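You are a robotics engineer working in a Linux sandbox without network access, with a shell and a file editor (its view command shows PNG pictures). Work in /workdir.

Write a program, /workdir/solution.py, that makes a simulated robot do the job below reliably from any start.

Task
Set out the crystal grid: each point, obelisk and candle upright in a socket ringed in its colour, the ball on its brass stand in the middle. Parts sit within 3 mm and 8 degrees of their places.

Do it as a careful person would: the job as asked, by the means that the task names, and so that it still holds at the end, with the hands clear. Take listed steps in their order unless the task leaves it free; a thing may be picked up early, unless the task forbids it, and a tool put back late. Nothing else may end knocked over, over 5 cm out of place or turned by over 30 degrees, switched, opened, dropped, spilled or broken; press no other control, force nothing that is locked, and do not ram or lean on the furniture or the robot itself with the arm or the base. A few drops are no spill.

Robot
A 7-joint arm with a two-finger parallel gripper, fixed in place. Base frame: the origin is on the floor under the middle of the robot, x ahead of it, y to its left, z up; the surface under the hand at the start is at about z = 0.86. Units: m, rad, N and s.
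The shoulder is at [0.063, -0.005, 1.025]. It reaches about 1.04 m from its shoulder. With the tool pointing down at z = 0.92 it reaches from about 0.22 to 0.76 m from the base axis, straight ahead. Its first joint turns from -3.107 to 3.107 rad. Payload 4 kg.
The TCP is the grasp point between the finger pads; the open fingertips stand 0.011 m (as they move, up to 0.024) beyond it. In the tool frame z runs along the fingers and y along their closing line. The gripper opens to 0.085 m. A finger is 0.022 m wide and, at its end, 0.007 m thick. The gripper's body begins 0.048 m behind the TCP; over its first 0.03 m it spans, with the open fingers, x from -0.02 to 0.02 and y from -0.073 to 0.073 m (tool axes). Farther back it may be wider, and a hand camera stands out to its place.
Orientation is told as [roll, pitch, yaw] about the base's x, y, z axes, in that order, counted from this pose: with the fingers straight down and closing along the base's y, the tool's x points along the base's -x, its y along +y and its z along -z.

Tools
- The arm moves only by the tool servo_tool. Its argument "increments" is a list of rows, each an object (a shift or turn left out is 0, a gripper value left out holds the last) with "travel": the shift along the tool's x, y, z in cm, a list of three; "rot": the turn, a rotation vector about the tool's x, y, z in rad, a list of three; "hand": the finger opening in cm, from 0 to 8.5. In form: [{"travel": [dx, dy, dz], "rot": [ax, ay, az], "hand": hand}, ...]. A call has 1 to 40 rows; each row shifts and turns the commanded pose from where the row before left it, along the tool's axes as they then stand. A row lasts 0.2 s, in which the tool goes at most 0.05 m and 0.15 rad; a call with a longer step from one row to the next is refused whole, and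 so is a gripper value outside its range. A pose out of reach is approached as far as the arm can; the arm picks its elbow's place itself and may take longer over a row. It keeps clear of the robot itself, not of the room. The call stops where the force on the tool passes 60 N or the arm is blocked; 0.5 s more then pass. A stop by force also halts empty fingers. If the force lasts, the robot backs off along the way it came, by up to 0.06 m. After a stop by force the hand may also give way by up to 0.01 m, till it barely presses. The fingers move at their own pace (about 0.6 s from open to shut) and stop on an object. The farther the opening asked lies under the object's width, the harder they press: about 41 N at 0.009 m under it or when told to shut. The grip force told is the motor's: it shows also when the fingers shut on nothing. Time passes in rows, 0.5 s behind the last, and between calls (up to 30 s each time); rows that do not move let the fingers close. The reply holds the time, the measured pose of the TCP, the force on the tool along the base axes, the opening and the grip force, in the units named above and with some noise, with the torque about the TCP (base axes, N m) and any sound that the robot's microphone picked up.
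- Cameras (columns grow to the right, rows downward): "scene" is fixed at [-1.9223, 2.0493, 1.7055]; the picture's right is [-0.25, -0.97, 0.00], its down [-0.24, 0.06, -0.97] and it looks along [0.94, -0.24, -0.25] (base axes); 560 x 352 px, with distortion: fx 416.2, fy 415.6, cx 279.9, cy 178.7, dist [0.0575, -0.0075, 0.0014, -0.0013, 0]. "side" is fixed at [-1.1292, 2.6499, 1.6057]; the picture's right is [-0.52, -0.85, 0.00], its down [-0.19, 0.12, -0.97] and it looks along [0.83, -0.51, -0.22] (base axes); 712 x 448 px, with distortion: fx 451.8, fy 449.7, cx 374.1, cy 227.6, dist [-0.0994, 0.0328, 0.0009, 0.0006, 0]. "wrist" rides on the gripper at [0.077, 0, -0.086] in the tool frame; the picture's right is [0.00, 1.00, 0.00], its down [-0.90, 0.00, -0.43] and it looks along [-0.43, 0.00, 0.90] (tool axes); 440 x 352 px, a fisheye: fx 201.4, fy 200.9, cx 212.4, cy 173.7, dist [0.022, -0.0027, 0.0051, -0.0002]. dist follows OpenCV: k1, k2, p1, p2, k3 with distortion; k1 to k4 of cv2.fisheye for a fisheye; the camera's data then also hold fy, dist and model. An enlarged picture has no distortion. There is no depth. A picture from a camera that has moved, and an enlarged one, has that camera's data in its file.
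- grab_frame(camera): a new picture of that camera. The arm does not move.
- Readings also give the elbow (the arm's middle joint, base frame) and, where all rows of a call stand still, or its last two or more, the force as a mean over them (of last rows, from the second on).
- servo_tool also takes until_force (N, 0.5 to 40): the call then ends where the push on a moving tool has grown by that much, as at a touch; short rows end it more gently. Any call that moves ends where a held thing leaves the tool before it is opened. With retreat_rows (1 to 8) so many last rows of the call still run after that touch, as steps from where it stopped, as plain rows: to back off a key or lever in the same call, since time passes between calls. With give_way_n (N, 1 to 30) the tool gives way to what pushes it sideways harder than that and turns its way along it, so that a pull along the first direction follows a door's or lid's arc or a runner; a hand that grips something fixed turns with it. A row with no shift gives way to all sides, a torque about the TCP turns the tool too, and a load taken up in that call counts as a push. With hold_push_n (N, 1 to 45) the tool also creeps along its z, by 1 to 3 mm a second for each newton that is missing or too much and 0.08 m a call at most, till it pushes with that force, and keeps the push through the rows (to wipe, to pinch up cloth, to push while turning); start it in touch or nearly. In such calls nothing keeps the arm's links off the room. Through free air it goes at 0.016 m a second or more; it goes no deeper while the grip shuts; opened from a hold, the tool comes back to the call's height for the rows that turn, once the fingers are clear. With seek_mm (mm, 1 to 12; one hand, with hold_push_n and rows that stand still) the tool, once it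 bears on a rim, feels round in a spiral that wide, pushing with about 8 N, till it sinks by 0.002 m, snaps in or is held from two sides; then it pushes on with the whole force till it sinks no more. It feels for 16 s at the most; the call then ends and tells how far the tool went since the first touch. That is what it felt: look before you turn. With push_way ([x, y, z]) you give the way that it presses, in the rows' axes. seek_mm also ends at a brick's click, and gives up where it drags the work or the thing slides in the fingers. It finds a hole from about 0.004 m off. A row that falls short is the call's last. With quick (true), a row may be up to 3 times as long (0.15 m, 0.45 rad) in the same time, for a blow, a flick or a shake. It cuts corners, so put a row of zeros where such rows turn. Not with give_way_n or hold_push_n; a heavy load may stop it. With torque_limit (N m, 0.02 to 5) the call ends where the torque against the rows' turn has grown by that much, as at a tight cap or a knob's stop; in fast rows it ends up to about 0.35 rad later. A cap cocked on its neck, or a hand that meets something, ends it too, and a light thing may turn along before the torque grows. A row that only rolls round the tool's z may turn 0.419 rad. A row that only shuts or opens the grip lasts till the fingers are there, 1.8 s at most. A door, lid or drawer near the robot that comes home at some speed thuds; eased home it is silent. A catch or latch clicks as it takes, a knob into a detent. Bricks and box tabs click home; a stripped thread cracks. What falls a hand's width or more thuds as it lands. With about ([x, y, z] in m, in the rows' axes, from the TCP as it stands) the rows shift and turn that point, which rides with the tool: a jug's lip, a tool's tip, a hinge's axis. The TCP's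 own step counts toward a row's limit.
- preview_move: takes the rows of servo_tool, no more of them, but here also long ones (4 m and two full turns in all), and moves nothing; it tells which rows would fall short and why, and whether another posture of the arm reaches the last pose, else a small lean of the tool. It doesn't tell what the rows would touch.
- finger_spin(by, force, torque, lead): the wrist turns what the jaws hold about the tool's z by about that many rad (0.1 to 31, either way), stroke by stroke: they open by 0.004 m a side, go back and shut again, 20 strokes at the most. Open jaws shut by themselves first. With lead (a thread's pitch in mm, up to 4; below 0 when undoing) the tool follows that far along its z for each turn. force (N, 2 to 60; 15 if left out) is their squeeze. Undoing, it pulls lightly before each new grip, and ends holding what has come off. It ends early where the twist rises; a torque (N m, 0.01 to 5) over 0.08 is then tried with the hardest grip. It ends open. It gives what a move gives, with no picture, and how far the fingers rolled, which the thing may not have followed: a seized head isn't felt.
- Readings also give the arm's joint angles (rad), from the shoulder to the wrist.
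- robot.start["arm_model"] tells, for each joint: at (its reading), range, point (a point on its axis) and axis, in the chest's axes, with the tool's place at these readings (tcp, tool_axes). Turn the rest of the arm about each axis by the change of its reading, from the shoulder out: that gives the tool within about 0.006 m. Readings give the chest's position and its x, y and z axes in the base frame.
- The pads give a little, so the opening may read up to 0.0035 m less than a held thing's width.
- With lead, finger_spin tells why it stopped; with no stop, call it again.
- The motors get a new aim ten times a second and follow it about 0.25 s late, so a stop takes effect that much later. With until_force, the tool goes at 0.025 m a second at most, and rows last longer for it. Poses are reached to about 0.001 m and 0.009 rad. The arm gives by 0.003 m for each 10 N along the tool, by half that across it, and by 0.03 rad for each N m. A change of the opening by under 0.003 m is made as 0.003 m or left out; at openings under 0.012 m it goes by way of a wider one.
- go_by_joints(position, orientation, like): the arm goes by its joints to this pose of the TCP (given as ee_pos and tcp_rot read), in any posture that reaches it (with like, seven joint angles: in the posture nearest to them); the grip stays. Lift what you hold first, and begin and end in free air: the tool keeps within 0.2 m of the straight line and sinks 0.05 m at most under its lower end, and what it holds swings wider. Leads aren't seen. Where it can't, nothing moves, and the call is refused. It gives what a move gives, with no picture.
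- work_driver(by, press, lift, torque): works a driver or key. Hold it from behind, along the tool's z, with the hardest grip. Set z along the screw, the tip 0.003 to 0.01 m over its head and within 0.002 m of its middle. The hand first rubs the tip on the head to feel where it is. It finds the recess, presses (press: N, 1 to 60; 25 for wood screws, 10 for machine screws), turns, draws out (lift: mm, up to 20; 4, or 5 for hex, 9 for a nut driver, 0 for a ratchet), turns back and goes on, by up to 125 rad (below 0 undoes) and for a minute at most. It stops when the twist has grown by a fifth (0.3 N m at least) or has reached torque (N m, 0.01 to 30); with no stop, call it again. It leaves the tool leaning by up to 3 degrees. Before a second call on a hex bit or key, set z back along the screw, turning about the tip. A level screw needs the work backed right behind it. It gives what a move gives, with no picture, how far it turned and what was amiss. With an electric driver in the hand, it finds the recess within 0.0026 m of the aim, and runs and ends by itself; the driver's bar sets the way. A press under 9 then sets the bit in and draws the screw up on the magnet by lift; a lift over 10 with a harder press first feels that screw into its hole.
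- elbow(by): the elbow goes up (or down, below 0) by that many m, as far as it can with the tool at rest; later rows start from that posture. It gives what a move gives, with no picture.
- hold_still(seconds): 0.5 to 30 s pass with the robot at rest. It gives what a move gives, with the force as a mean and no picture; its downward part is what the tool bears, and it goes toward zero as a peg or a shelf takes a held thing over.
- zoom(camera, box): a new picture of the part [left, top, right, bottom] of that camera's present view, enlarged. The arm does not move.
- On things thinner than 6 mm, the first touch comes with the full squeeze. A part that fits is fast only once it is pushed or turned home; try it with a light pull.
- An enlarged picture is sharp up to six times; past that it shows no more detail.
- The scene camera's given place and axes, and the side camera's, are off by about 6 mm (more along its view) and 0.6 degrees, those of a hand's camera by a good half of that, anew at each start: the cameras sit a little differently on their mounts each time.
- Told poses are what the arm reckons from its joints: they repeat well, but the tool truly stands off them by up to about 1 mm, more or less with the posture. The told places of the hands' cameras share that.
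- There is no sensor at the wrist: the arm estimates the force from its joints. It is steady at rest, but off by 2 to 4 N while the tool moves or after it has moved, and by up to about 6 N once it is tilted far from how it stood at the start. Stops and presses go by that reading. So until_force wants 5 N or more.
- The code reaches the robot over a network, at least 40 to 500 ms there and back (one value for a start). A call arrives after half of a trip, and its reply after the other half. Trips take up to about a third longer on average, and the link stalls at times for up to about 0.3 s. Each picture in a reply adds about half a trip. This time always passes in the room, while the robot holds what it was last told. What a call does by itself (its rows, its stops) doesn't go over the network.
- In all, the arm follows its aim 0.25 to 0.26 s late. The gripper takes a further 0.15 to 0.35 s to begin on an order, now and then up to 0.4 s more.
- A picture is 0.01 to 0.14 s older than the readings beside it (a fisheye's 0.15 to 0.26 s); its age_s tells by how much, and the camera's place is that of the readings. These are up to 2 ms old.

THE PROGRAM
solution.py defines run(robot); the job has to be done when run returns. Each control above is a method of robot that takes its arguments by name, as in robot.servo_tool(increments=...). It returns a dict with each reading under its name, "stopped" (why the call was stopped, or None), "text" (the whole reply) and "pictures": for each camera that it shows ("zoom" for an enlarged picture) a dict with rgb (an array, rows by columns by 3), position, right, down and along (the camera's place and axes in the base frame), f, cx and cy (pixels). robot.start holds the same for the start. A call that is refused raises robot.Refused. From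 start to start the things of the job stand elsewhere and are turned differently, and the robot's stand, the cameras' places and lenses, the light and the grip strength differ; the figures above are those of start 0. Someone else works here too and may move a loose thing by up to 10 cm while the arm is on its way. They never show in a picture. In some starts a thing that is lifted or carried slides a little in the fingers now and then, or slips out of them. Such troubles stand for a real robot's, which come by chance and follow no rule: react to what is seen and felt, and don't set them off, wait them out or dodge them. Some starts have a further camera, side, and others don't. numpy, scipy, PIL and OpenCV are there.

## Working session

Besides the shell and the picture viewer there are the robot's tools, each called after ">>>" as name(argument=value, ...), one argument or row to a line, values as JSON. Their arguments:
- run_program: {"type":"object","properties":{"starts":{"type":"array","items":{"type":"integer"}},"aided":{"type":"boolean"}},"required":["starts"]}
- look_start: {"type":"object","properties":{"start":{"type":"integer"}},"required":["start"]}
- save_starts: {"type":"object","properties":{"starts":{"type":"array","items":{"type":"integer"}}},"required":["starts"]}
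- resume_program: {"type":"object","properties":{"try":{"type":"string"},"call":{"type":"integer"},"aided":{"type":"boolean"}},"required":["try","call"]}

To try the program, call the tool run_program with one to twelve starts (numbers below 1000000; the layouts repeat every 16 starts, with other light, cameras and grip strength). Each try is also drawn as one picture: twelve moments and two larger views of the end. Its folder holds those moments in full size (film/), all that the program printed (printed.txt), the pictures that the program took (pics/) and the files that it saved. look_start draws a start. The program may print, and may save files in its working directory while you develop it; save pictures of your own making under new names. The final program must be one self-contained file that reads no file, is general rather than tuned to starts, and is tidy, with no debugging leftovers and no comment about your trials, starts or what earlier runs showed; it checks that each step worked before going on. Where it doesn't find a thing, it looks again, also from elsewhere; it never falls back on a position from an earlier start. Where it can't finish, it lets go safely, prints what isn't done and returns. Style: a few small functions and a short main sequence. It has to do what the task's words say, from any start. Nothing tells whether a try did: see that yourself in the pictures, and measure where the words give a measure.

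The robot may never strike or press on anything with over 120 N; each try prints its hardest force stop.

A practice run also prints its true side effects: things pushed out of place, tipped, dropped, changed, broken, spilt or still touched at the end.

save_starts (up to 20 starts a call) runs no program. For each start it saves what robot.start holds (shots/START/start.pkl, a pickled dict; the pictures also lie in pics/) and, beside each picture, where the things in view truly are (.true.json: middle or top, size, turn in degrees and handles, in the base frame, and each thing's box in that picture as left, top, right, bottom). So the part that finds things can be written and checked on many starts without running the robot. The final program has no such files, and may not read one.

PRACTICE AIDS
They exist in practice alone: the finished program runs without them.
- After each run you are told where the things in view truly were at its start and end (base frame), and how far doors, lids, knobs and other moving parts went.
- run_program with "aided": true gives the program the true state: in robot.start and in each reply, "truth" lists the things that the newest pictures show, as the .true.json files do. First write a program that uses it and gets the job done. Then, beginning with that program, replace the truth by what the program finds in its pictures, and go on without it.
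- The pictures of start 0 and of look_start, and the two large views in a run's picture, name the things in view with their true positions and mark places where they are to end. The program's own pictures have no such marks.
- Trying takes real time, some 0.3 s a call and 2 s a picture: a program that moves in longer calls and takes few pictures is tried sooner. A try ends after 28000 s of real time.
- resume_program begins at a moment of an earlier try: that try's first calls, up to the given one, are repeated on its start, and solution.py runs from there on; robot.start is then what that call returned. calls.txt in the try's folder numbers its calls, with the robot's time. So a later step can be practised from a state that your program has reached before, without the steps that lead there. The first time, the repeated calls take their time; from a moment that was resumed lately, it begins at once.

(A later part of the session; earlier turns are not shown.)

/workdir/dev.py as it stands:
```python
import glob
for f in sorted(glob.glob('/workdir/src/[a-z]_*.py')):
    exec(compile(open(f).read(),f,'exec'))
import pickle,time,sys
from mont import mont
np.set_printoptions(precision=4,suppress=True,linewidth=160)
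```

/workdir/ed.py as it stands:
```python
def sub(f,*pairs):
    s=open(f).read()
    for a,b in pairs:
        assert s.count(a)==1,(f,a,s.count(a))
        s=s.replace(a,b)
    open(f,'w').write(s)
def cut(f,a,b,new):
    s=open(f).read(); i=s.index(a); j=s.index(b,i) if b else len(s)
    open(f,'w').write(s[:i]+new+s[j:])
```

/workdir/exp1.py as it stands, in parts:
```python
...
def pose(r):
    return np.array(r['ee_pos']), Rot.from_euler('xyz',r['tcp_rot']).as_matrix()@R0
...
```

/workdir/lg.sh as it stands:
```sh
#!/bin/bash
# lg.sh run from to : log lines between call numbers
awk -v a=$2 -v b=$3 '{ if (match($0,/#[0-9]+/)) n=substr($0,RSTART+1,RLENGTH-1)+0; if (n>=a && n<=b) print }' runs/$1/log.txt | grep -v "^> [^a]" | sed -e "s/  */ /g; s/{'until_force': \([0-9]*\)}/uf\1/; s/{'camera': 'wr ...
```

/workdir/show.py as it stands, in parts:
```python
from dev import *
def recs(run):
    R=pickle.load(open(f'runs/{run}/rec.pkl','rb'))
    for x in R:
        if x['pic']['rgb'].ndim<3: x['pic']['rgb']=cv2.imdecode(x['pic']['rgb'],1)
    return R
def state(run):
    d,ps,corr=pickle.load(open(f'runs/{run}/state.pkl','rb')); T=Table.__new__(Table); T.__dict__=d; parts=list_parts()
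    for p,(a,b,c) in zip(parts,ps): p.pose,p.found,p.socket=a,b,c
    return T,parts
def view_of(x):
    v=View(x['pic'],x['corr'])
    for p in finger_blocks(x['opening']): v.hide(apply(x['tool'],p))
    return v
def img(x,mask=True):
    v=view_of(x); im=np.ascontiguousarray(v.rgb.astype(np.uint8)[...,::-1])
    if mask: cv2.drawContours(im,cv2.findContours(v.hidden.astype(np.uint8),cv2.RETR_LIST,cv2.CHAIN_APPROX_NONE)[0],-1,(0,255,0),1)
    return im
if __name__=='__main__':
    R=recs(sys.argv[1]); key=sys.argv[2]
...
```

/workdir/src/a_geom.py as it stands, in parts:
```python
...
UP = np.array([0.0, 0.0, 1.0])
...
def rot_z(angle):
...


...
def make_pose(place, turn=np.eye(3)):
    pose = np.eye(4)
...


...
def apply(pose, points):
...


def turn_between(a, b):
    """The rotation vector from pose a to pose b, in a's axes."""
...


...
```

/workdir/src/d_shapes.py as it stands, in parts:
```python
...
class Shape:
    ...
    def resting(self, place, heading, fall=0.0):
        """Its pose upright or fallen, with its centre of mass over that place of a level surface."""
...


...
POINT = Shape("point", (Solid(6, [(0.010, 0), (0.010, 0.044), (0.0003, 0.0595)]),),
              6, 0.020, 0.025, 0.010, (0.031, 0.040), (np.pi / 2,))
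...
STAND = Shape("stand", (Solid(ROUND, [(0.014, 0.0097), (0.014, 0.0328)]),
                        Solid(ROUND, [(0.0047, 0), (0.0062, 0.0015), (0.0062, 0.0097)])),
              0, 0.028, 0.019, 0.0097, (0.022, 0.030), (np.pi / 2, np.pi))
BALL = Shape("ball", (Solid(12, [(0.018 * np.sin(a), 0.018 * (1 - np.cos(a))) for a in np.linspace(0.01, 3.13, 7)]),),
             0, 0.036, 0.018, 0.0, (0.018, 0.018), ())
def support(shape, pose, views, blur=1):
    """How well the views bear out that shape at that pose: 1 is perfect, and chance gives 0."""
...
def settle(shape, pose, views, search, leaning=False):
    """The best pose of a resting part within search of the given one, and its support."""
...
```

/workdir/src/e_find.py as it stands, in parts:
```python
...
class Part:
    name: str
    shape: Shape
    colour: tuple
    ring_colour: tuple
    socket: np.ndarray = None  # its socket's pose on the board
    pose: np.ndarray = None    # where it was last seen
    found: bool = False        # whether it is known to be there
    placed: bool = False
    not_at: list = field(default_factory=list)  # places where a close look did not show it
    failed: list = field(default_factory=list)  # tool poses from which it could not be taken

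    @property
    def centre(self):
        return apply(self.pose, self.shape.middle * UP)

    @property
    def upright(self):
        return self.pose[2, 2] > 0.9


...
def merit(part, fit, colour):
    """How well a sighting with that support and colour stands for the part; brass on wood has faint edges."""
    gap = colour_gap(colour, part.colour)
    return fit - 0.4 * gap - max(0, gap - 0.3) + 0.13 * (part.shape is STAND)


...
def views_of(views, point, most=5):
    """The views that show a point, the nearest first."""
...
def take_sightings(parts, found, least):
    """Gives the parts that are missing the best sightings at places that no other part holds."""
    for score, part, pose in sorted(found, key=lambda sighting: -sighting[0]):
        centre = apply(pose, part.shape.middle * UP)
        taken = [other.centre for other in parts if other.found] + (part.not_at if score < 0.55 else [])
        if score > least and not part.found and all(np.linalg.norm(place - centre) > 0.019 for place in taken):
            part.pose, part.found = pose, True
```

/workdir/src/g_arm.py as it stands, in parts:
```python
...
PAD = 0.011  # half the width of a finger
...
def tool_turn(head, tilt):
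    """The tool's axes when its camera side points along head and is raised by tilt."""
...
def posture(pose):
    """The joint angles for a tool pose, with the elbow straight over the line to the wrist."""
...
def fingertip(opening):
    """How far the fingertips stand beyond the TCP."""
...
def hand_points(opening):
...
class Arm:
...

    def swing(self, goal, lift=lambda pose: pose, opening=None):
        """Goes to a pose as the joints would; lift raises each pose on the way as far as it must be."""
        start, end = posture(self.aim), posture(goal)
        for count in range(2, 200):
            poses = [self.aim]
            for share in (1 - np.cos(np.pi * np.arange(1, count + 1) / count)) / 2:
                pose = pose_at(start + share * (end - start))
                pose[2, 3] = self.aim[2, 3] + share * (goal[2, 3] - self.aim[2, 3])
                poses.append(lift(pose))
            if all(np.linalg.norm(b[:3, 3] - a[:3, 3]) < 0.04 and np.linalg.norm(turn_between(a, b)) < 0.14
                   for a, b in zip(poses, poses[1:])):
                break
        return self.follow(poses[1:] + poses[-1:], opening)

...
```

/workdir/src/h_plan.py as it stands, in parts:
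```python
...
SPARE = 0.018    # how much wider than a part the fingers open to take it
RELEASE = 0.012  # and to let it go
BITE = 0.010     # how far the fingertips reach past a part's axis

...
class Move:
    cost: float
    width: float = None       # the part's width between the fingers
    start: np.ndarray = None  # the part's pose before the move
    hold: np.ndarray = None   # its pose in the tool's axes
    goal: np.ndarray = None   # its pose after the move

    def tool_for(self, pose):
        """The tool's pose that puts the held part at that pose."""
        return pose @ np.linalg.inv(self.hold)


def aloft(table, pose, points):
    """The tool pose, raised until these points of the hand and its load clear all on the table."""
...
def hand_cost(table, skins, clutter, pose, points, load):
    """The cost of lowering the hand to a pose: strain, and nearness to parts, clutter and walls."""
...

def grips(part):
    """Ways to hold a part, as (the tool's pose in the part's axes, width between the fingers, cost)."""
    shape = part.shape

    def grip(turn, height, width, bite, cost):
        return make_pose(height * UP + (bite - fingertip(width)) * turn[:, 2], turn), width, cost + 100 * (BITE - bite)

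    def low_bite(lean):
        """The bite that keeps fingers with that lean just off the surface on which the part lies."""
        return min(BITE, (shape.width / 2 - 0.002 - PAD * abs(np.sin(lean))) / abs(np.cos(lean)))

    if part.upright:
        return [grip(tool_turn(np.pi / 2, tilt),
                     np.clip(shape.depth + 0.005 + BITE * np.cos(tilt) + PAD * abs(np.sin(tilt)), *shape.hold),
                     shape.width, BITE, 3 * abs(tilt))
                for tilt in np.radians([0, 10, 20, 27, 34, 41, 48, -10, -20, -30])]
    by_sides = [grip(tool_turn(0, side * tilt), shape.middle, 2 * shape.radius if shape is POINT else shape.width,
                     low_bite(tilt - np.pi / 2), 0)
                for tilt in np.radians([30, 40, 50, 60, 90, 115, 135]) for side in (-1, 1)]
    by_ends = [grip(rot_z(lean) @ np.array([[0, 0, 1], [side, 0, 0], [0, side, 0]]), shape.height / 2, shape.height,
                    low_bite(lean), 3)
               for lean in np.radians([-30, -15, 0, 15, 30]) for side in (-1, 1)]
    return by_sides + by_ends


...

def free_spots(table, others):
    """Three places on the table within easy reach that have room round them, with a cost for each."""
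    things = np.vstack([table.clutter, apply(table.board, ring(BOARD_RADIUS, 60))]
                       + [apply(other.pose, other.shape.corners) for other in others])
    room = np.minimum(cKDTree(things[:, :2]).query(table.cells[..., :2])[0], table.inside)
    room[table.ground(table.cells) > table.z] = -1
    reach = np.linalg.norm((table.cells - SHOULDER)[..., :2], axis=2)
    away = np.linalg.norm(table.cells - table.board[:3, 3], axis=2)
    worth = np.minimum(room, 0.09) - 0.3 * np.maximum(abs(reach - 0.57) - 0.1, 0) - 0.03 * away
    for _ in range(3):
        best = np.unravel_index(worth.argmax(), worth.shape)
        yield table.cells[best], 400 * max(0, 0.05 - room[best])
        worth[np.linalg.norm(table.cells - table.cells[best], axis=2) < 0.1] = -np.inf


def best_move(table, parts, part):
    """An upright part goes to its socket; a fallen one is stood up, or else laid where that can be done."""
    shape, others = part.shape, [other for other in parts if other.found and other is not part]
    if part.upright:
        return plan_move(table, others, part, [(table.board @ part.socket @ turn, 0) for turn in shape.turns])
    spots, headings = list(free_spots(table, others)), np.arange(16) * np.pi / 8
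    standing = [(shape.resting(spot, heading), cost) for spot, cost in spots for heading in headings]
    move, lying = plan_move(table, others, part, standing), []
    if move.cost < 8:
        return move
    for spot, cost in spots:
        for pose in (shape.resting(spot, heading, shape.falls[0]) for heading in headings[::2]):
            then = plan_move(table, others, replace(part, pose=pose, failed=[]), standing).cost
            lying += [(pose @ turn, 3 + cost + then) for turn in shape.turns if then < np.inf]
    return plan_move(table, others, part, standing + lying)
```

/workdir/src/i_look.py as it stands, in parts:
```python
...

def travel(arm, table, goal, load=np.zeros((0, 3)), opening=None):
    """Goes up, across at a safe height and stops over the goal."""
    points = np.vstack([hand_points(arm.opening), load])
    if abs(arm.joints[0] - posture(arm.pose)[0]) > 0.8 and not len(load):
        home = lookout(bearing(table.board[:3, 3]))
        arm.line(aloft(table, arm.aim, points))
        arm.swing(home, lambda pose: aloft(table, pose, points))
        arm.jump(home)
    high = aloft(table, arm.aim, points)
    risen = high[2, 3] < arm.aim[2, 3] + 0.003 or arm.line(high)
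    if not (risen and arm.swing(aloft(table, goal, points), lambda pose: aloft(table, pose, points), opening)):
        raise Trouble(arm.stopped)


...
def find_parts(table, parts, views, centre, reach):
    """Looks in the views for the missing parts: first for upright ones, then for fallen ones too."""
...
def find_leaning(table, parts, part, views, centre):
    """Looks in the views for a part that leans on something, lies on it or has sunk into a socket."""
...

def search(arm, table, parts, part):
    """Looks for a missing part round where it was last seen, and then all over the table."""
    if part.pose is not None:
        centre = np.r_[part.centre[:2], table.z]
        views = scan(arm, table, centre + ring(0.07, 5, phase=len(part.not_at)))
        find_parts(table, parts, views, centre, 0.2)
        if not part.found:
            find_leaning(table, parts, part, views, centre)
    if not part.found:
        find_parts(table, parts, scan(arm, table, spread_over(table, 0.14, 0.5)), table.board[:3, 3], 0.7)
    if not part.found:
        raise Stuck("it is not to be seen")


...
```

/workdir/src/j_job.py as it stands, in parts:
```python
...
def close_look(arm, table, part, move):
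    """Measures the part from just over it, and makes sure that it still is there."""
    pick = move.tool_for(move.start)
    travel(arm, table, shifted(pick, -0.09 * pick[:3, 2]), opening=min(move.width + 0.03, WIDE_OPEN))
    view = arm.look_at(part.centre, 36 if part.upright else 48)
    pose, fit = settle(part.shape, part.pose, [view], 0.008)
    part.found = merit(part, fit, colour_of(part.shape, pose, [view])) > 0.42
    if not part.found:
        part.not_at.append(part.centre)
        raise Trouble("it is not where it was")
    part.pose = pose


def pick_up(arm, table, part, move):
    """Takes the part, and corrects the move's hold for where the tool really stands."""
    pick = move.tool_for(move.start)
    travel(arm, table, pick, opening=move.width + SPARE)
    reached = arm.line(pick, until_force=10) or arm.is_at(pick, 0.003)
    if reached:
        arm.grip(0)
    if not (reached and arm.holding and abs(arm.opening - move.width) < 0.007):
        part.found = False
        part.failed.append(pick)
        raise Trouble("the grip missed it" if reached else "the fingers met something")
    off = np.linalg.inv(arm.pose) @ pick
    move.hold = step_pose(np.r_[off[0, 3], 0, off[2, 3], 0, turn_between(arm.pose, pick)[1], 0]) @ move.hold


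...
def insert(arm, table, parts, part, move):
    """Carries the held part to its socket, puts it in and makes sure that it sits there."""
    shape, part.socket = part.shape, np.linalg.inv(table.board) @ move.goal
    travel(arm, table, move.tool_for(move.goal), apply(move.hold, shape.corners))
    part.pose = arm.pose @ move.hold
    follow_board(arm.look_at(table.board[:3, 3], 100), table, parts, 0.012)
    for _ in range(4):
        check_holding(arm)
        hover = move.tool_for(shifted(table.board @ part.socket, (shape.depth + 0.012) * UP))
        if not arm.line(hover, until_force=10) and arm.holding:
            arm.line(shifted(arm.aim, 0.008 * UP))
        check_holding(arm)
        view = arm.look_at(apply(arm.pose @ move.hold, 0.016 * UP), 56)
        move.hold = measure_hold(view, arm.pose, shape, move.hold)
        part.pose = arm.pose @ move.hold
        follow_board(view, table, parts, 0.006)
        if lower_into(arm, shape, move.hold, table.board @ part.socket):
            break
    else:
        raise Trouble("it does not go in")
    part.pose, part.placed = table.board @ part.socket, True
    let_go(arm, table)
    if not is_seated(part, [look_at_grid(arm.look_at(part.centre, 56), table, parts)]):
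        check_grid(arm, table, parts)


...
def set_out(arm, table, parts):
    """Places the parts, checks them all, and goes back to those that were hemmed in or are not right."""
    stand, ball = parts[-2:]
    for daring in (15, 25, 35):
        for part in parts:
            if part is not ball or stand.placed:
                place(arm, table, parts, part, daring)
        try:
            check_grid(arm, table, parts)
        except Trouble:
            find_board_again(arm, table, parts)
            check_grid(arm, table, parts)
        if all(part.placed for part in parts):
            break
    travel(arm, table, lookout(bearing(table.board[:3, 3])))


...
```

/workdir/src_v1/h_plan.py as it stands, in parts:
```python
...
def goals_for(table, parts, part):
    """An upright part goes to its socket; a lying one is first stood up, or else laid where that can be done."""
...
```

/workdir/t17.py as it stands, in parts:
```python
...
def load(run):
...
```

```bash
cd /workdir; python sm.py 017 | grep -v "^ *#[0-9]* $" | grep -v "sight 0.5 .*MISSING" | sed 's/insert TEST //' | cut -c1-110
```

```text
017_start1 {'sight': 0.39, 'close': 0.54, 'board': 0.78, 'hold': 0.72, 'seat1': 0.79, 'seat3': 0.46}
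     #80 amet DROP 
     #90 sight 0.36 amet [618. 70. 889.] 0.66 TILT 90
     #124 rose DROP 
     #134 sight 0.36 rose [ 678. -152. 869.] 0.66 TILT 90
     #134 rose choose_move there is no safe way to take it 
     #158 aven DROP 
     #168 sight 0.5 aven [556. -65. 904.] 0.60
     #191 soda DROP 
     #201 sight 0.36 soda [471. 188. 869.] 0.67 TILT 90
     #237 jasp DROP 
     #247 sight 0.36 jasp [ 630. -109. 869.] 0.73 TILT 90
     #247 jasp choose_move there is no safe way to take it 
     #249 obel close_look it is not where it was merit 0.03
     #259 sight 0.36 obel [552. 236. 869.] 0.75 TILT 92
     #289 obel DROP 
     #299 sight 0.36 obel [697. 118. 869.] 0.71 TILT 92
     #301 obel cost 9.20 w 46 tilt 0/0
     #346 obel DROP 
     #356 sight 0.36 obel [580. 87. 889.] 0.39 TILT 92
     #358 obel close_look it is not where it was merit 0.27
     #368 sight 0.36 obelisk MISSING 0.38
     #368 sight 0.45 obelisk MISSING 0.50
     #424 sight 0.36 obelisk MISSING 0.58
     #424 obel search it is not to be seen 
     #424 obel choose_move there is no safe way to take it 
     #431 cand DROP 
     #441 sight 0.36 obelisk MISSING 0.58
     #465 cand DROP 
     #475 sight 0.36 obelisk MISSING 0.55
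     #499 cand DROP 
     #509 sight 0.36 obelisk MISSING 0.46; cand [527. 118. 889.] 0.51 TILT 90
     #511 cand cost 8.66 w 63 tilt 0/-15
     #557 stan DROP 
     #567 sight 0.36 obelisk MISSING 0.50; stan [650. 7. 893.] 0.58 TILT 90
     #569 stan cost 12.73 w 33 tilt -0/-0
     #612 ball DROP 
     #622 sight 0.36 obel [592. 75. 889.] 0.63 TILT 92
     #646 rose cost 23.90 w 60 tilt 0/0
     #648 rose pick_up the fingers met something 
     #659 sight 0.36 rose [ 678. -152. 869.] 0.65 TILT 90
     #659 rose choose_move there is no safe way to take it 
     #661 jasp cost 17.42 w 23 tilt 25/25
     #664 jasp pick_up the fingers met something 
     #675 sight 0.36 jasp [ 629. -109. 869.] 0.73 TILT 90
     #675 jasp choose_move there is no safe way to take it 
     #677 obel cost 14.04 w 20 tilt -43/-43
     #715 obel choose_move there is no safe way to take it 
     #723 rose cost 23.89 w 60 tilt 0/0
     #725 rose pick_up the fingers met something 
     #736 sight 0.36 rose [ 678. -152. 869.] 0.66 TILT 90
     #738 rose cost 31.89 w 60 tilt 0/0
     #740 rose pick_up the fingers met something 
     #751 sight 0.36 rose [ 678. -152. 869.] 0.65 TILT 90
     #753 rose cost 34.63 w 23 tilt 25/25
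     #756 rose pick_up the fingers met something 
     #767 sight 0.36 rose [ 678. -152. 869.] 0.67 TILT 90
     #767 rose choose_move there is no safe way to take it 
     #769 jasp cost 17.42 w 23 tilt 25/25
     #772 jasp pick_up the fingers met something 
     #783 sight 0.36 jasp [ 629. -110. 869.] 0.74 TILT 90
     #785 jasp cost 25.45 w 23 tilt 25/25
     #788 jasp pick_up the fingers met something 
     #799 sight 0.36 jasp [ 630. -109. 869.] 0.73 TILT 90
     #801 jasp cost 33.48 w 23 tilt 25/25
     #804 jasp pick_up the fingers met something 
     #815 sight 0.36 jasp [ 630. -109. 869.] 0.73 TILT 90
     #815 jasp choose_move there is no safe way to take it 
     #817 obel cost 23.50 w 20 tilt 20/20
     #822 obel DROP 
     #832 sight 0.36 obel [688. -67. 869.] 0.68 TILT 92
     #860 obel seek [-0.0034, -0.001, 0.0002]
017_start4 {'sight': 0.41, 'close': 0.47, 'board': 0.86, 'hold': 0.67, 'seat1': 0.71, 'seat3': 0.52}
     #78 amet DROP 
     #88 sight 0.5 amet [600. 234. 905.] 0.57
     #112 rose DROP 
     #122 sight 0.36 rose [ 680. -188. 870.] 0.66 TILT 90
     #124 rose cost 11.61 w 60 tilt 15/15
     #170 citr DROP 
     #180 sight 0.36 citr [572. 346. 870.] 0.62 TILT 90
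     #216 aven DROP 
     #226 sight 0.5 aven [549. 122. 905.] 0.55
     #249 soda DROP 
     #259 sight 0.5 soda [581. 325. 885.] 0.73
     #282 jasp DROP 
     #292 sight 0.5 jasp [601. 82. 905.] 0.57
     #316 obel DROP 
     #326 sight 0.36 obel [660. 300. 869.] 0.69 TILT 92
     #328 obel cost 8.98 w 46 tilt 15/15
     #373 obel DROP 
     #383 sight 0.36 obel [692. 256. 869.] 0.70 TILT 92
     #383 obel choose_move there is no safe way to take it 
     #390 obel DROP 
     #400 sight 0.36 obel [ 490. -111. 869.] 0.66 TILT 92
     #402 obel cost 14.44 w 20 tilt -43/-43
     #446 cand DROP 
     #456 sight 0.36 cand [524. -49. 870.] 0.77 TILT 90
     #493 cand DROP 
     #503 sight 0.5 cand [612. 403. 890.] 0.84
     #527 cand DROP 
     #537 sight 0.5 cand [686. 64. 890.] 0.72
     #560 stan DROP 
     #570 sight 0.36 stan [575. -14. 874.] 0.62 TILT 90
     #572 stan cost 9.31 w 33 tilt 15/15
     #616 ball DROP 
     #626 sight 0.36 ball [479. 149. 898.] 0.41
     #631 ball pick_up the grip missed it 
     #642 sight 0.36 ball MISSING 0.37
     #642 sight 0.45 ball MISSING 0.44
     #696 sight 0.36 ball MISSING 0.39
     #696 ball search it is not to be seen 
     #702 obel choose_move there is no safe way to take it 
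     #712 sight 0.36 ball MISSING 0.36
     #712 sight 0.45 ball MISSING 0.42
     #766 sight 0.36 ball MISSING 0.37
     #766 ball search it is not to be seen 
     #772 obel choose_move there is no safe way to take it 
     #782 sight 0.36 ball MISSING 0.37
     #782 sight 0.45 ball MISSING 0.42
     #836 sight 0.36 ball MISSING 0.37
     #836 ball search it is not to be seen 
```

```bash
cd /workdir && python show.py 017_start1 646,661,358,677,817,569 3 500 && cp v/m.png v/m1.png && python show.py 017_start4 377,379,620,624,628,402 3 500
```

```text
(no output)
```

View /workdir/v/m1.png

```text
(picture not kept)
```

View /workdir/v/m.png

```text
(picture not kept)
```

```bash
cd /workdir && cat > t23.py <<'EOF'
from show import *
def scene(run,lo,hi,idx,placed):
    T,parts=state(run); R=[x for x in pickle.load(open(f'runs/{run}/rec.pkl','rb')) if lo<=x['n']<=hi]
    for x in R: x['pic']['rgb']=cv2.imdecode(x['pic']['rgb'],1)
    V=[view_of(x) for x in R]
    for i in placed: parts[i].pose=T.board@parts[i].socket; parts[i].placed=True
    for i in idx: parts[i].found=False
    return T,parts,V
if __name__=='__main__':
    T,parts,V=scene('017_start4',374,383,[7],range(7))
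    find_parts(T,parts,V,np.array([.69,.256,.86]),.1); p=parts[7]; print(p.pose)
    others=[q for q in parts if q is not p]
    print(list(free_spots(T,others)))
    skins=cKDTree(np.vstack([apply(o.pose,o.shape.skin) for o in others])); cl=cKDTree(T.clutter)
    for g,w,c in grips(p):
        print(round(c,2),w,[round(hand_cost(T,skins,cl,p.pose@t@g,hand_points(w+SPARE),apply(np.linalg.inv(g),p.shape.corners)),1) for t in p.shape.turns])
    print(best_move(T,parts,p).cost)
EOF
python t23.py 2>&1 | sed 's/np.float64//g'; grep -ho "ball \[[^]]*\] [0-9.]*" runs/01[4567]*/log.txt | awk '{print $NF}' | sort | tr '\n' ' '; ./lg.sh 017_start1 608 632 | grep -v zoom | cut -c1-150;  ./lg.sh 017_start4 613 618 | grep -v zoom | cut -c1-150
```

```text
[[ 0.04    0.0043 -0.9992  0.7106]
 [ 0.0002 -1.     -0.0043  0.2558]
 [-0.9992  0.     -0.04    0.8697]
 [ 0.      0.      0.      1.    ]]
[(array([0.4861, 0.3607, 0.8597]), 0), (array([0.5011, 0.4607, 0.8597]), 0), (array([ 0.5461, -0.2243,  0.8597]), 0)]
1.31 0.02 [inf, inf, inf, inf]
1.31 0.02 [inf, inf, inf, inf]
1.07 0.02 [inf, inf, inf, inf]
1.07 0.02 [inf, inf, inf, inf]
0.88 0.02 [inf, inf, inf, inf]
0.88 0.02 [inf, inf, inf, inf]
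0.71 0.02 [inf, inf, inf, inf]
0.71 0.02 [inf, inf, inf, inf]
0.2 0.02 [inf, inf, inf, inf]
0.2 0.02 [inf, inf, inf, inf]
0.63 0.02 [inf, inf, inf, inf]
0.63 0.02 [inf, inf, inf, inf]
0.97 0.02 [inf, inf, inf, inf]
0.97 0.02 [inf, inf, inf, inf]
3.71 0.0455 [inf, inf, inf, inf]
3.71 0.0455 [inf, inf, inf, inf]
3.47 0.0455 [inf, inf, inf, inf]
3.47 0.0455 [inf, inf, inf, inf]
3.2 0.0455 [inf, inf, inf, inf]
3.2 0.0455 [inf, inf, inf, inf]
3.47 0.0455 [inf, inf, inf, inf]
3.47 0.0455 [inf, inf, inf, inf]
3.71 0.0455 [inf, inf, inf, inf]
3.71 0.0455 [inf, inf, inf, inf]
inf
0.41 0.54 0.82 0.82 0.83 0.86 0.86 0.88 0.88 0.90 0.91 0.91 0.91 0.92 0.92 0.92 0.92 0.93 0.93 0.94 0.94  #608 t1247 servo n3 5.3999999999999995 p [ 488.8 -310.7 981.4] err [-0.34 0.55 -0.4 ] F [0.2 1.7 0.7] open 54.0 g 0.1 q1 -0.44 
 #609 t1251 servo n5 uf10 p [ 488.4 -310.5 890.2] err [-0.74 0.75 -0.25] F [-1.5 3.2 1.1] open 54.0 g 0.1 q1 -0.44 
 #610 t1253 servo n1 0 p [ 488.4 -310.5 890.4] err [-0.74 0.75 -0.05] F [-1.7 3.3 1. ] open 35.6 g 27.6 q1 -0.44 
< pick_up 0.0s 
 #611 t1255 servo n6 p [ 488.5 -310.2 995.6] err [-0.64 1.05 0.2 ] F [ 0.1 1.9 -0.1] open 35.6 g 27.9 q1 -0.44 
 DROP 9
 #612 t1259 servo n13 p [568.9 -22.3 995.7] err [ 6.58 -63.67 0.3 ] F [1. 1. 0.8] open 43.9 g 0 q1 -0.06 TEST DROP
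 TEXT heard: thud
! TROUBLE insert TEST DROP 
! TROUBLE advance TEST DROP 
< free_hand 0.0s 
> advance:ball
 #613 t1261 servo n5 8.5 p [ 572.7 -19. 1061.7] err [-0.24 -0.64 -0.23] F [ 0.6 1.8 -0.1] open 85.1 g 0.1 q1 -0.02 
 #615 t1262 servo n3 8.5 p [ 531. 41. 1064.] err [-0.54 0.34 -0.08] F [-0.4 1.5 -0.2] open 85.1 g 0.1 q1 0.07 
 #617 t1264 servo n3 8.5 p [ 465.2 18.2 1067.5] err [ 0.02 -0.02 -0.49] F [1.6 1.7 0.4] open 85.1 g 0.1 q1 0.04 
 #619 t1266 servo n3 8.5 p [ 464.6 -55.9 1067.3] err [-0.6 -0.56 -0.49] F [-0.5 2.6 1.5] open 85.1 g 0.1 q1 -0.07 
 #621 t1267 servo n3 8.5 p [ 532.4 -77.5 1063.4] err [ 0.77 -0.02 -0.42] F [0.3 1.4 1. ] open 85.1 g 0.0 q1 -0.10 
 sight 0.5 obelisk MISSING 0.49; ball [571. -19. 897.] 0.82
 sight 0.36 obel [592. 75. 889.] 0.63 TILT 92
< find_parts 7.4s 
< search 7.5s 
< choose_move 0.2s cost 4.06 w 36 tilt -10/-10 q[-0.08 0.71 0. 1.28 -0.08 1.31 -0.41] goalq[0.13 0.68 0. 1.28 0.07 1.35 0.4 ] goalz 1.0
 #623 t1278 servo n7 6.6000000000000005 p [586.6 -27.7 997.9] err [ 0.11 -0.08 -0.99] F [-0.3 2.7 0.3] open 66.4 g 0.0 q1 -0.03 
< close_look 0.1s ball merit 0.97 true d[-0.25 -0.92 -0.67] tilt 15
< choose_move 0.2s cost 4.04 w 36 tilt -10/-10 q[-0.08 0.71 0. 1.28 -0.08 1.31 -0.41] goalq[0.13 0.68 0. 1.28 0.07 1.35 0.4 ] goalz 1.0
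 #625 t1279 servo n3 5.3999999999999995 p [572.4 -20.1 983.3] err [-0.32 -0.04 -0.06] F [1. 2.7 0.4] open 54.4 g 0.0 q1 -0.01 
 #626 t1283 servo n4 uf10 p [572.9 -19.7 909.4] err [ 0.18 0.36 -0.86] F [0.4 1.1 1.2] open 54.4 g 0.0 q1 -0.01 
 #627 t1285 servo n1 0 p [572.8 -19.8 909.6] err [ 0.08 0.26 -0.66] F [0.3 1. 1.2] open 35.6 g 28.1 q1 -0.01 
< pick_up 0.0s 
 #628 t1287 servo n5 p [573. -20.2 994.2] err [ 0.28 -0.14 -0.39] F [-0.2 1.5 0.3] open 35.6 g 27.8 q1 -0.01 
 #629 t1290 servo n13 p [565.6 42.9 994. ] err [ 0.52 -0.16 -0.6 ] F [ 1. 0. -0.1] open 35.6 g 27.5 q1 0.08 
 board d[ 0.29 -0.02 -0.13] yaw -0.01 fit 0.85
 #631 t1293 servo n3 uf10 p [565.8 42.6 940.9] err [ 0.44 -0.45 -0.95] F [0.6 1.3 1.3] open 35.6 g 28.0 q1 0.08 
< measure_hold 0.1s ball dfoot [0.02 0.09 0.18] drot [-0. -0. 0.] fit 0.77 0.77 true [0.08 0.59 0.55] tilt 15
 board d[-0.08 0.26 0.41] yaw 0.04 fit 0.95
 #613 t1273 servo n5 uf10 p [ 645.8 -124.2 890.1] err [-0.5 -0.23 -0.75] F [ 2.3 1.9 -0.1] open 53.9 g 0.1 q1 -0.03 
 #614 t1275 servo n1 0 p [ 645.6 -124.2 890.6] err [-0.7 -0.23 -0.25] F [ 2.1 2.2 -0.4] open 35.6 g 32.2 q1 -0.03 
< pick_up 0.0s 
 #615 t1277 servo n6 p [ 646. -124.4 995.3] err [-0.3 -0.43 -0.3 ] F [ 3.8 1.7 -1. ] open 35.6 g 31.7 q1 -0.05 
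 DROP 14
 #616 t1282 servo n18 p [588.4 140.9 996. ] err [ 11.78 -19.65 0.4 ] F [ 3.4 0.2 -1.7] open 44.0 g 0 q1 0.24 TEST DROP
 TEXT 
! TROUBLE insert TEST DROP 
! TROUBLE advance TEST DROP 
< free_hand 0.0s 
> advance:ball
 #617 t1283 servo n5 8.5 p [ 587.4 125.3 1060.6] err [-0.47 0. -0.1 ] F [ 3.5 0.1 -2.9] open 85.1 g 0.0 q1 0.24 
```

```bash
cd /workdir && cat > t24.py <<'EOF'
# things whose true place changed while the hand was not near them
import pickle,sys,glob,numpy as np
for f in sorted(sum((glob.glob(f'runs/{a}*/rec.pkl') for a in sys.argv[1:]),[])):
    R=pickle.load(open(f,'rb')); seen={}; out=[]
    for x in R:
        for t in x['truth'] or []:
            c=np.array(t['centre']); L=seen.setdefault(t['name'],[])
            if x['ctx'] and any(k.startswith(('insert','check_grid')) for k in x['ctx']) and t['name'].split()[-1] in('point','obelisk','candle','stand','ball') and c[2]>.885 and np.linalg.norm(c[:2]-seen['grid board'][0][1][:2])<.13: continue
            if t['name']!='grid board' and 'grid board' in seen and seen['grid board'] and np.linalg.norm(c[:2]-seen['grid board'][0][1][:2])<.13: continue
            if all(np.linalg.norm(c-p)>.008 for n,p in L): L.append((x['n'],c))
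    for k,L in seen.items():
        if len(L)>(3 if k in('agate obelisk','spell candle') else 1): out.append((k,[(n,p.round(3).tolist()) for n,p in L]))
    print(f,len(seen),out)
print(list(seen))
EOF
python t24.py 014 015 016
```

```text
runs/014_start10/rec.pkl 20 []
runs/014_start4/rec.pkl 21 []
runs/014_start5/rec.pkl 21 []
runs/014_start7/rec.pkl 21 [('ball stand', [(4, [0.556, -0.072, 0.874]), (299, [0.558, 0.323, 0.874])])]
runs/014_start8/rec.pkl 21 []
runs/014_start9/rec.pkl 20 []
runs/015_start11/rec.pkl 21 []
runs/015_start13/rec.pkl 21 []
runs/015_start14/rec.pkl 21 []
runs/015_start15/rec.pkl 21 []
runs/016_start12/rec.pkl 22 [('agate obelisk', [(4, [0.213, -0.433, 0.883]), (4, [0.481, -0.229, 0.883]), (4, [0.446, -0.133, 0.883]), (197, [0.439, -0.174, 0.869]), (219, [0.514, -0.133, 0.869]), (230, [0.583, -0.404, 0.883])])]
runs/016_start16/rec.pkl 21 []
runs/016_start17/rec.pkl 21 []
runs/016_start18/rec.pkl 21 []
runs/016_start19/rec.pkl 21 []
runs/016_start22/rec.pkl 21 [('sodalite point', [(4, [0.458, 0.291, 0.89]), (149, [0.47, 0.217, 0.87]), (171, [0.5, 0.295, 0.87]), (183, [0.464, 0.517, 0.89])])]
['amethyst point', 'rose quartz point', 'citrine point', 'aventurine point', 'sodalite point', 'jasper point', 'agate obelisk', 'spell candle', 'ball stand', 'crystal ball', 'cork ring', 'stand block', 'grid board', 'unlabelled jar lid', 'sponge', 'black salt jar lid', 'black salt jar', 'cauldron handle', 'cauldron lid', 'altar cloth', 'unlabelled jar']
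```

```bash
cd /workdir && cat > e1.py <<'EOF'
from ed import *
sub('src/h_plan.py',("""RELEASE = 0.012  # and to let it go
""","""SNUG = 0.008     # the same in a tight spot
RELEASE = 0.012  # the same to let it go
"""),("""    start: np.ndarray = None  #""","""    opening: float = None     # the opening with which the fingers come down
    start: np.ndarray = None  #"""))
cut('src/h_plan.py','def grips','def free_spots','''def grips(part, tight):
    """Ways to hold a part, as (the tool's pose in the part's axes, width, cost); more of them in a tight spot."""
    shape = part.shape

    def grip(turn, height, width, bite, cost, aside=0.0):
        place = height * UP + turn @ [aside, 0, bite - fingertip(width)]
        return make_pose(place, turn), width, cost + 100 * (BITE - bite + abs(aside)) + 2 * tight

    def low_hold(tilt):
        """The lowest hold that keeps fingers with that tilt off the board once the part is home."""
        return np.clip(shape.depth + 0.005 + BITE * np.cos(tilt) + PAD * abs(np.sin(tilt)), *shape.hold)

    def low_bite(lean):
        """The bite that keeps fingers with that lean just off the surface on which the part lies."""
        return min(BITE, (shape.width / 2 - 0.002 - PAD * abs(np.sin(lean))) / abs(np.cos(lean)))

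    if part.upright:
        return [grip(tool_turn(np.pi / 2, tilt), height, shape.width, BITE, 3 * abs(tilt))
                for tilt in np.radians([0, 10, 20, 27, 34, 41, 48, -10, -20, -30])
                for height in [low_hold(tilt)] + tight * [shape.hold[1]]]
    by_sides = [grip(tool_turn(0, side * tilt), share * shape.middle,
                     2 * shape.radius if shape is POINT else shape.width, low_bite(tilt - np.pi / 2), abs(share - 1))
                for share in [1] + tight * [0.55, 1.45, 0.15, 1.8]
                for tilt in np.radians([30, 40, 50, 60, 70, 80, 90, 102, 115, 135]) for side in (-1, 1)]
    by_ends = [grip(rot_z(lean) @ np.array([[0, 0, 1], [side, 0, 0], [0, side, 0]]), shape.height / 2, shape.height,
                    low_bite(lean), 3, aside)
               for aside in [0] + tight * [-0.005, 0.005]
               for lean in np.radians([-30, -15, 0, 15, 30]) for side in (-1, 1)]
    return by_sides + by_ends


def plan_move(table, others, part, goals, tight=False):
    """The cheapest way to bring a part to one of the goals, which are poses with a cost each."""
    skins = cKDTree(np.vstack([apply(other.pose, other.shape.skin) for other in others] + [np.zeros((1, 3))]))
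    itself = cKDTree(apply(part.pose, part.shape.skin)[:, :2]).query(table.clutter[:, :2])[0] < 0.006
    clutter, best, spare = cKDTree(table.clutter[~itself]), Move(np.inf), SNUG if tight else SPARE
    for grip, width, cost in grips(part, tight):
        hold = np.linalg.inv(grip)
        load = apply(hold, part.shape.corners)

        def cheapest(choices, opening):
            points = hand_points(opening)
            return min(((extra + hand_cost(table, skins, clutter, pose @ grip, points, load), pose)
                        for pose, extra in choices), key=lambda choice: choice[0])

        def like_failed(pose):
            return sum(8 * ((pose @ grip)[:3, 1] @ failed[:3, 1]) ** 8 for failed in part.failed)

        starts = [(part.pose @ turn, like_failed(part.pose @ turn)) for turn in part.shape.turns]
        start_cost, start = cheapest(starts, width + spare)
        if cost + start_cost < best.cost:
            goal_cost, goal = cheapest(goals, width + RELEASE)
            if cost + start_cost + goal_cost < best.cost:
                best = Move(cost + start_cost + goal_cost, width, width + spare, start, hold, goal)
    return best


''')
cut('src/h_plan.py','def best_move',None,'''def goals_for(table, others, part):
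    """An upright part goes to its socket; a fallen one is stood up, or else laid where that can be done."""
    shape = part.shape
    if part.upright:
        return [(table.board @ part.socket @ turn, 0) for turn in shape.turns]
    spots, headings = list(free_spots(table, others)), np.arange(16) * np.pi / 8
    standing, lying = [(shape.resting(spot, heading), cost) for spot, cost in spots for heading in headings], []
    if plan_move(table, others, part, standing).cost < 8:
        return standing
    for spot, cost in spots:
        for pose in (shape.resting(spot, heading, shape.falls[0]) for heading in headings[::2]):
            then = plan_move(table, others, replace(part, pose=pose, failed=[]), standing).cost
            lying.append((pose, 3 + cost + then))
    lying.sort(key=lambda goal: goal[1])
    return standing + [(pose @ turn, cost) for pose, cost in lying[:8] for turn in shape.turns]


def best_move(table, parts, part):
    others = [other for other in parts if other.found and other is not part]
    goals = goals_for(table, others, part)
    move = plan_move(table, others, part, goals)
    if move.cost < 8:
        return move
    return min(move, plan_move(table, others, part, goals, tight=True), key=lambda choice: choice.cost)
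''')
sub('src/j_job.py',("opening=move.width + SPARE)","opening=move.opening)"),
("        part.not_at.append(part.centre)","        part.not_at.append(part.pose)"),
("""    stand, ball = parts[-2:]
    for daring in (15, 25, 35):
        for part in parts:""","""    stand, ball = parts[-2:]
    daring, most = 15, 0
    while daring < 40 and most < len(parts):
        for part in parts:"""),
("""        if all(part.placed for part in parts):
            break
""","""        count = sum(part.placed for part in parts)
        daring, most = daring + 10 * (count <= most), max(count, most)
"""),
("move.tool_for(move.goal), apply(move.hold, shape.corners))","move.tool_for(move.goal), apply(move.hold, shape.corners), gently=shape is BALL)"))
sub('src/e_find.py',("# places where a close look did not show it","# poses that a close look did not bear out"),
("""        taken = [other.centre for other in parts if other.found] + (part.not_at if score < 0.55 else [])
        if score > least and not part.found and all(np.linalg.norm(place - centre) > 0.019 for place in taken):
""","""        taken = any(np.linalg.norm(other.centre - centre) < 0.017 for other in parts if other.found)
        refuted = any(np.linalg.norm((wrong - pose)[:3, 3]) < 0.01 and wrong[:3, 2] @ pose[:3, 2] > 0.96
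                      for wrong in part.not_at)
        if score > (0.55 if refuted else least) and not part.found and not taken:
"""),
("""    return fit - 0.4 * gap - max(0, gap - 0.3) + 0.13 * (part.shape is STAND)
""","""    return fit - 0.4 * gap - max(0, gap - 0.3) + 0.13 * (part.shape is STAND) - 0.15 * (part.shape is BALL)
"""),
('''"""How well a sighting with that support and colour stands for the part; brass on wood has faint edges."""''',
'''"""How well a sighting stands for the part.  Brass on wood has faint edges, and a ring can pass for the ball."""'''))
sub('src/g_arm.py',("lift=lambda pose: pose, opening=None):","lift=lambda pose: pose, opening=None, gently=False):"),
("""            if all(np.linalg.norm(b[:3, 3] - a[:3, 3]) < 0.04 and np.linalg.norm(turn_between(a, b)) < 0.14
""","""            if all(np.linalg.norm(b[:3, 3] - a[:3, 3]) < step and np.linalg.norm(turn_between(a, b)) < 0.14
"""),("        start, end = posture(self.aim), posture(goal)\n","        start, end, step = posture(self.aim), posture(goal), 0.015 if gently else 0.04\n"))
sub('src/i_look.py',("load=np.zeros((0, 3)), opening=None):","load=np.zeros((0, 3)), **options):"),
("aloft(table, pose, points), opening)):","aloft(table, pose, points), **options)):"),
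("""        find_parts(table, parts, views, centre, 0.2)
""","""        forget_moved(parts, views, centre)
        find_parts(table, parts, views, centre, 0.2)
"""),
("def search(",'''def forget_moved(parts, views, centre):
    """Marks as missing the loose parts near centre that the views do not show where they were."""
    for part in parts:
        if part.found and not part.placed and np.linalg.norm(part.centre - centre) < 0.15:
            showing = views_of(views, part.centre)
            part.found = len(showing) < 3 or support(part.shape, part.pose, showing, 2) > 0.25


def search('''))
EOF
python e1.py; cat > t25.py <<'EOF'
from t23 import *
def rep(T,parts,p):
    t=time.time(); m=best_move(T,parts,p)
    print(p.name,p.centre,'cost %.1f'%m.cost,m.width,m.opening,m.hold is not None and (np.linalg.inv(m.hold)[:3,3],m.tool_for(m.start)[:3,2]),'%.0fs'%(time.time()-t))
def sup(parts,V,c):
    print([(p.name[:4],len(views_of(V,p.centre)),round(float(support(p.shape,p.pose,views_of(V,p.centre),2)),2)) for p in parts if p.found and not p.placed and np.linalg.norm(p.centre-c)<.2])
T,parts,V=scene('017_start4',374,383,[7],range(7)); c=np.array([.69,.256,.86]); sup(parts,V,c)
find_parts(T,parts,V,c,.1); rep(T,parts,parts[7])
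T,parts,V=scene('017_start4',113,122,[1],range(1)); c=np.array([.68,-.188,.86]); sup(parts,V,c)
T,parts,V=scene('017_start1',125,134,[1],[0]); c=np.array([.678,-.152,.86]); sup(parts,V,c)
find_parts(T,parts,V,c,.1); rep(T,parts,parts[1])
T,parts,V=scene('017_start1',192,201,[4],[0,2,3]); c=np.array([.5,.2,.86]); sup(parts,V,c)
T,parts,V=scene('017_start1',238,247,[1,5],[0,2,3,4]); c=np.array([.63,-.11,.86]); sup(parts,V,c)
find_parts(T,parts,V,c,.15); rep(T,parts,parts[5]); rep(T,parts,parts[1]); rep(T,parts,min(parts[6:9],key=lambda p:np.linalg.norm(p.centre-c)))
T,parts,V=scene('017_start1',359,368,[7],[0,2,3,4]); c=np.array([.58,.087,.86]); t=time.time()
find_leaning(T,parts,parts[7],V,c); p=parts[7]; print(p.found,p.pose,time.time()-t,support(p.shape,p.pose,V)); rep(T,parts,p)
x=[x for x in recs('017_start1') if x['n']==358][0]; v=view_of(x); print([t for t in x['truth'] if 'obel' in t['name']]); print(settle(p.shape,p.pose,[v],.008))
EOF
python t25.py
```

```text
[]
obelisk [0.6916 0.2558 0.869 ] cost 8.5 0.02 0.028 (array([ 0.0179, -0.    ,  0.0136]), array([ 0.2129,  0.0009, -0.9771])) 4s
[('aven', 5, 0.58), ('jasp', 2, 0.56), ('cand', 2, 0.78), ('stan', 3, 0.56), ('ball', 5, 0.84)]
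[('aven', 0, 0.0), ('obel', 5, 0.4), ('cand', 4, 0.63), ('stan', 3, 0.53)]
rose quartz point [ 0.6784 -0.1515  0.8693] cost 24.5 0.0595 0.0775 (array([-0.0111, -0.    ,  0.0297]), array([ 0.,  0., -1.])) 6s
[('obel', 4, 0.03), ('cand', 0, 0.0)]
[('obel', 3, 0.29), ('cand', 1, 0.7), ('cand', 3, 0.68), ('stan', 3, 0.49)]
jasper point [ 0.63   -0.1092  0.8693] cost 16.8 0.02309401076758503 0.03109401076758503 (array([-0.0186,  0.    ,  0.0051]), array([ 0.2735, -0.3222, -0.9063])) 5s
rose quartz point [ 0.6783 -0.1513  0.8693] cost 24.5 0.0595 0.0775 (array([-0.0111, -0.    ,  0.0297]), array([ 0.,  0., -1.])) 5s
obelisk [ 0.665  -0.1311  0.8783] cost 18.4 0.02 0.028 (array([-0.    , -0.0025,  0.0471]), array([ 0.1655, -0.0524, -0.9848])) 0s
True [[-0.8736 -0.4854 -0.0351  0.6136]
 [ 0.4863 -0.8736 -0.0214  0.1349]
 [-0.0203 -0.0358  0.9992  0.8711]
 [ 0.      0.      0.      1.    ]] 36.30767226219177 0.5419541121406162
obelisk [0.613  0.1345 0.8901] cost 0.1 0.02 0.038 (array([0.    , 0.    , 0.0393]), array([ 0.0351,  0.0214, -0.9992])) 0s
[{'name': 'agate obelisk', 'centre': [0.666, -0.13, 0.883], 'size': [0.02, 0.02, 0.046], 'yaw': -94.0, 'tilt': 0, 'foot_top_z': [0.86, 0.906]}, {'name': 'agate obelisk', 'centre': [0.613, 0.135, 0.893], 'size': [0.02, 0.02, 0.046], 'yaw': -29.0, 'tilt': 0, 'foot_top_z': [0.87, 0.916]}, {'name': 'agate obelisk', 'centre': [0.583, 0.08, 0.894], 'size': [0.02, 0.02, 0.046], 'yaw': 130.0, 'tilt': 70, 'foot_top_z': [0.873, 0.915]}]
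(array([[-0.8785, -0.4765, -0.0349,  0.6141],
       [ 0.4774, -0.8784, -0.0218,  0.1345],
       [-0.0203, -0.0358,  0.9992,  0.8711],
       [ 0.    ,  0.    ,  0.    ,  1.    ]]), np.float64(0.711028906467648))
```

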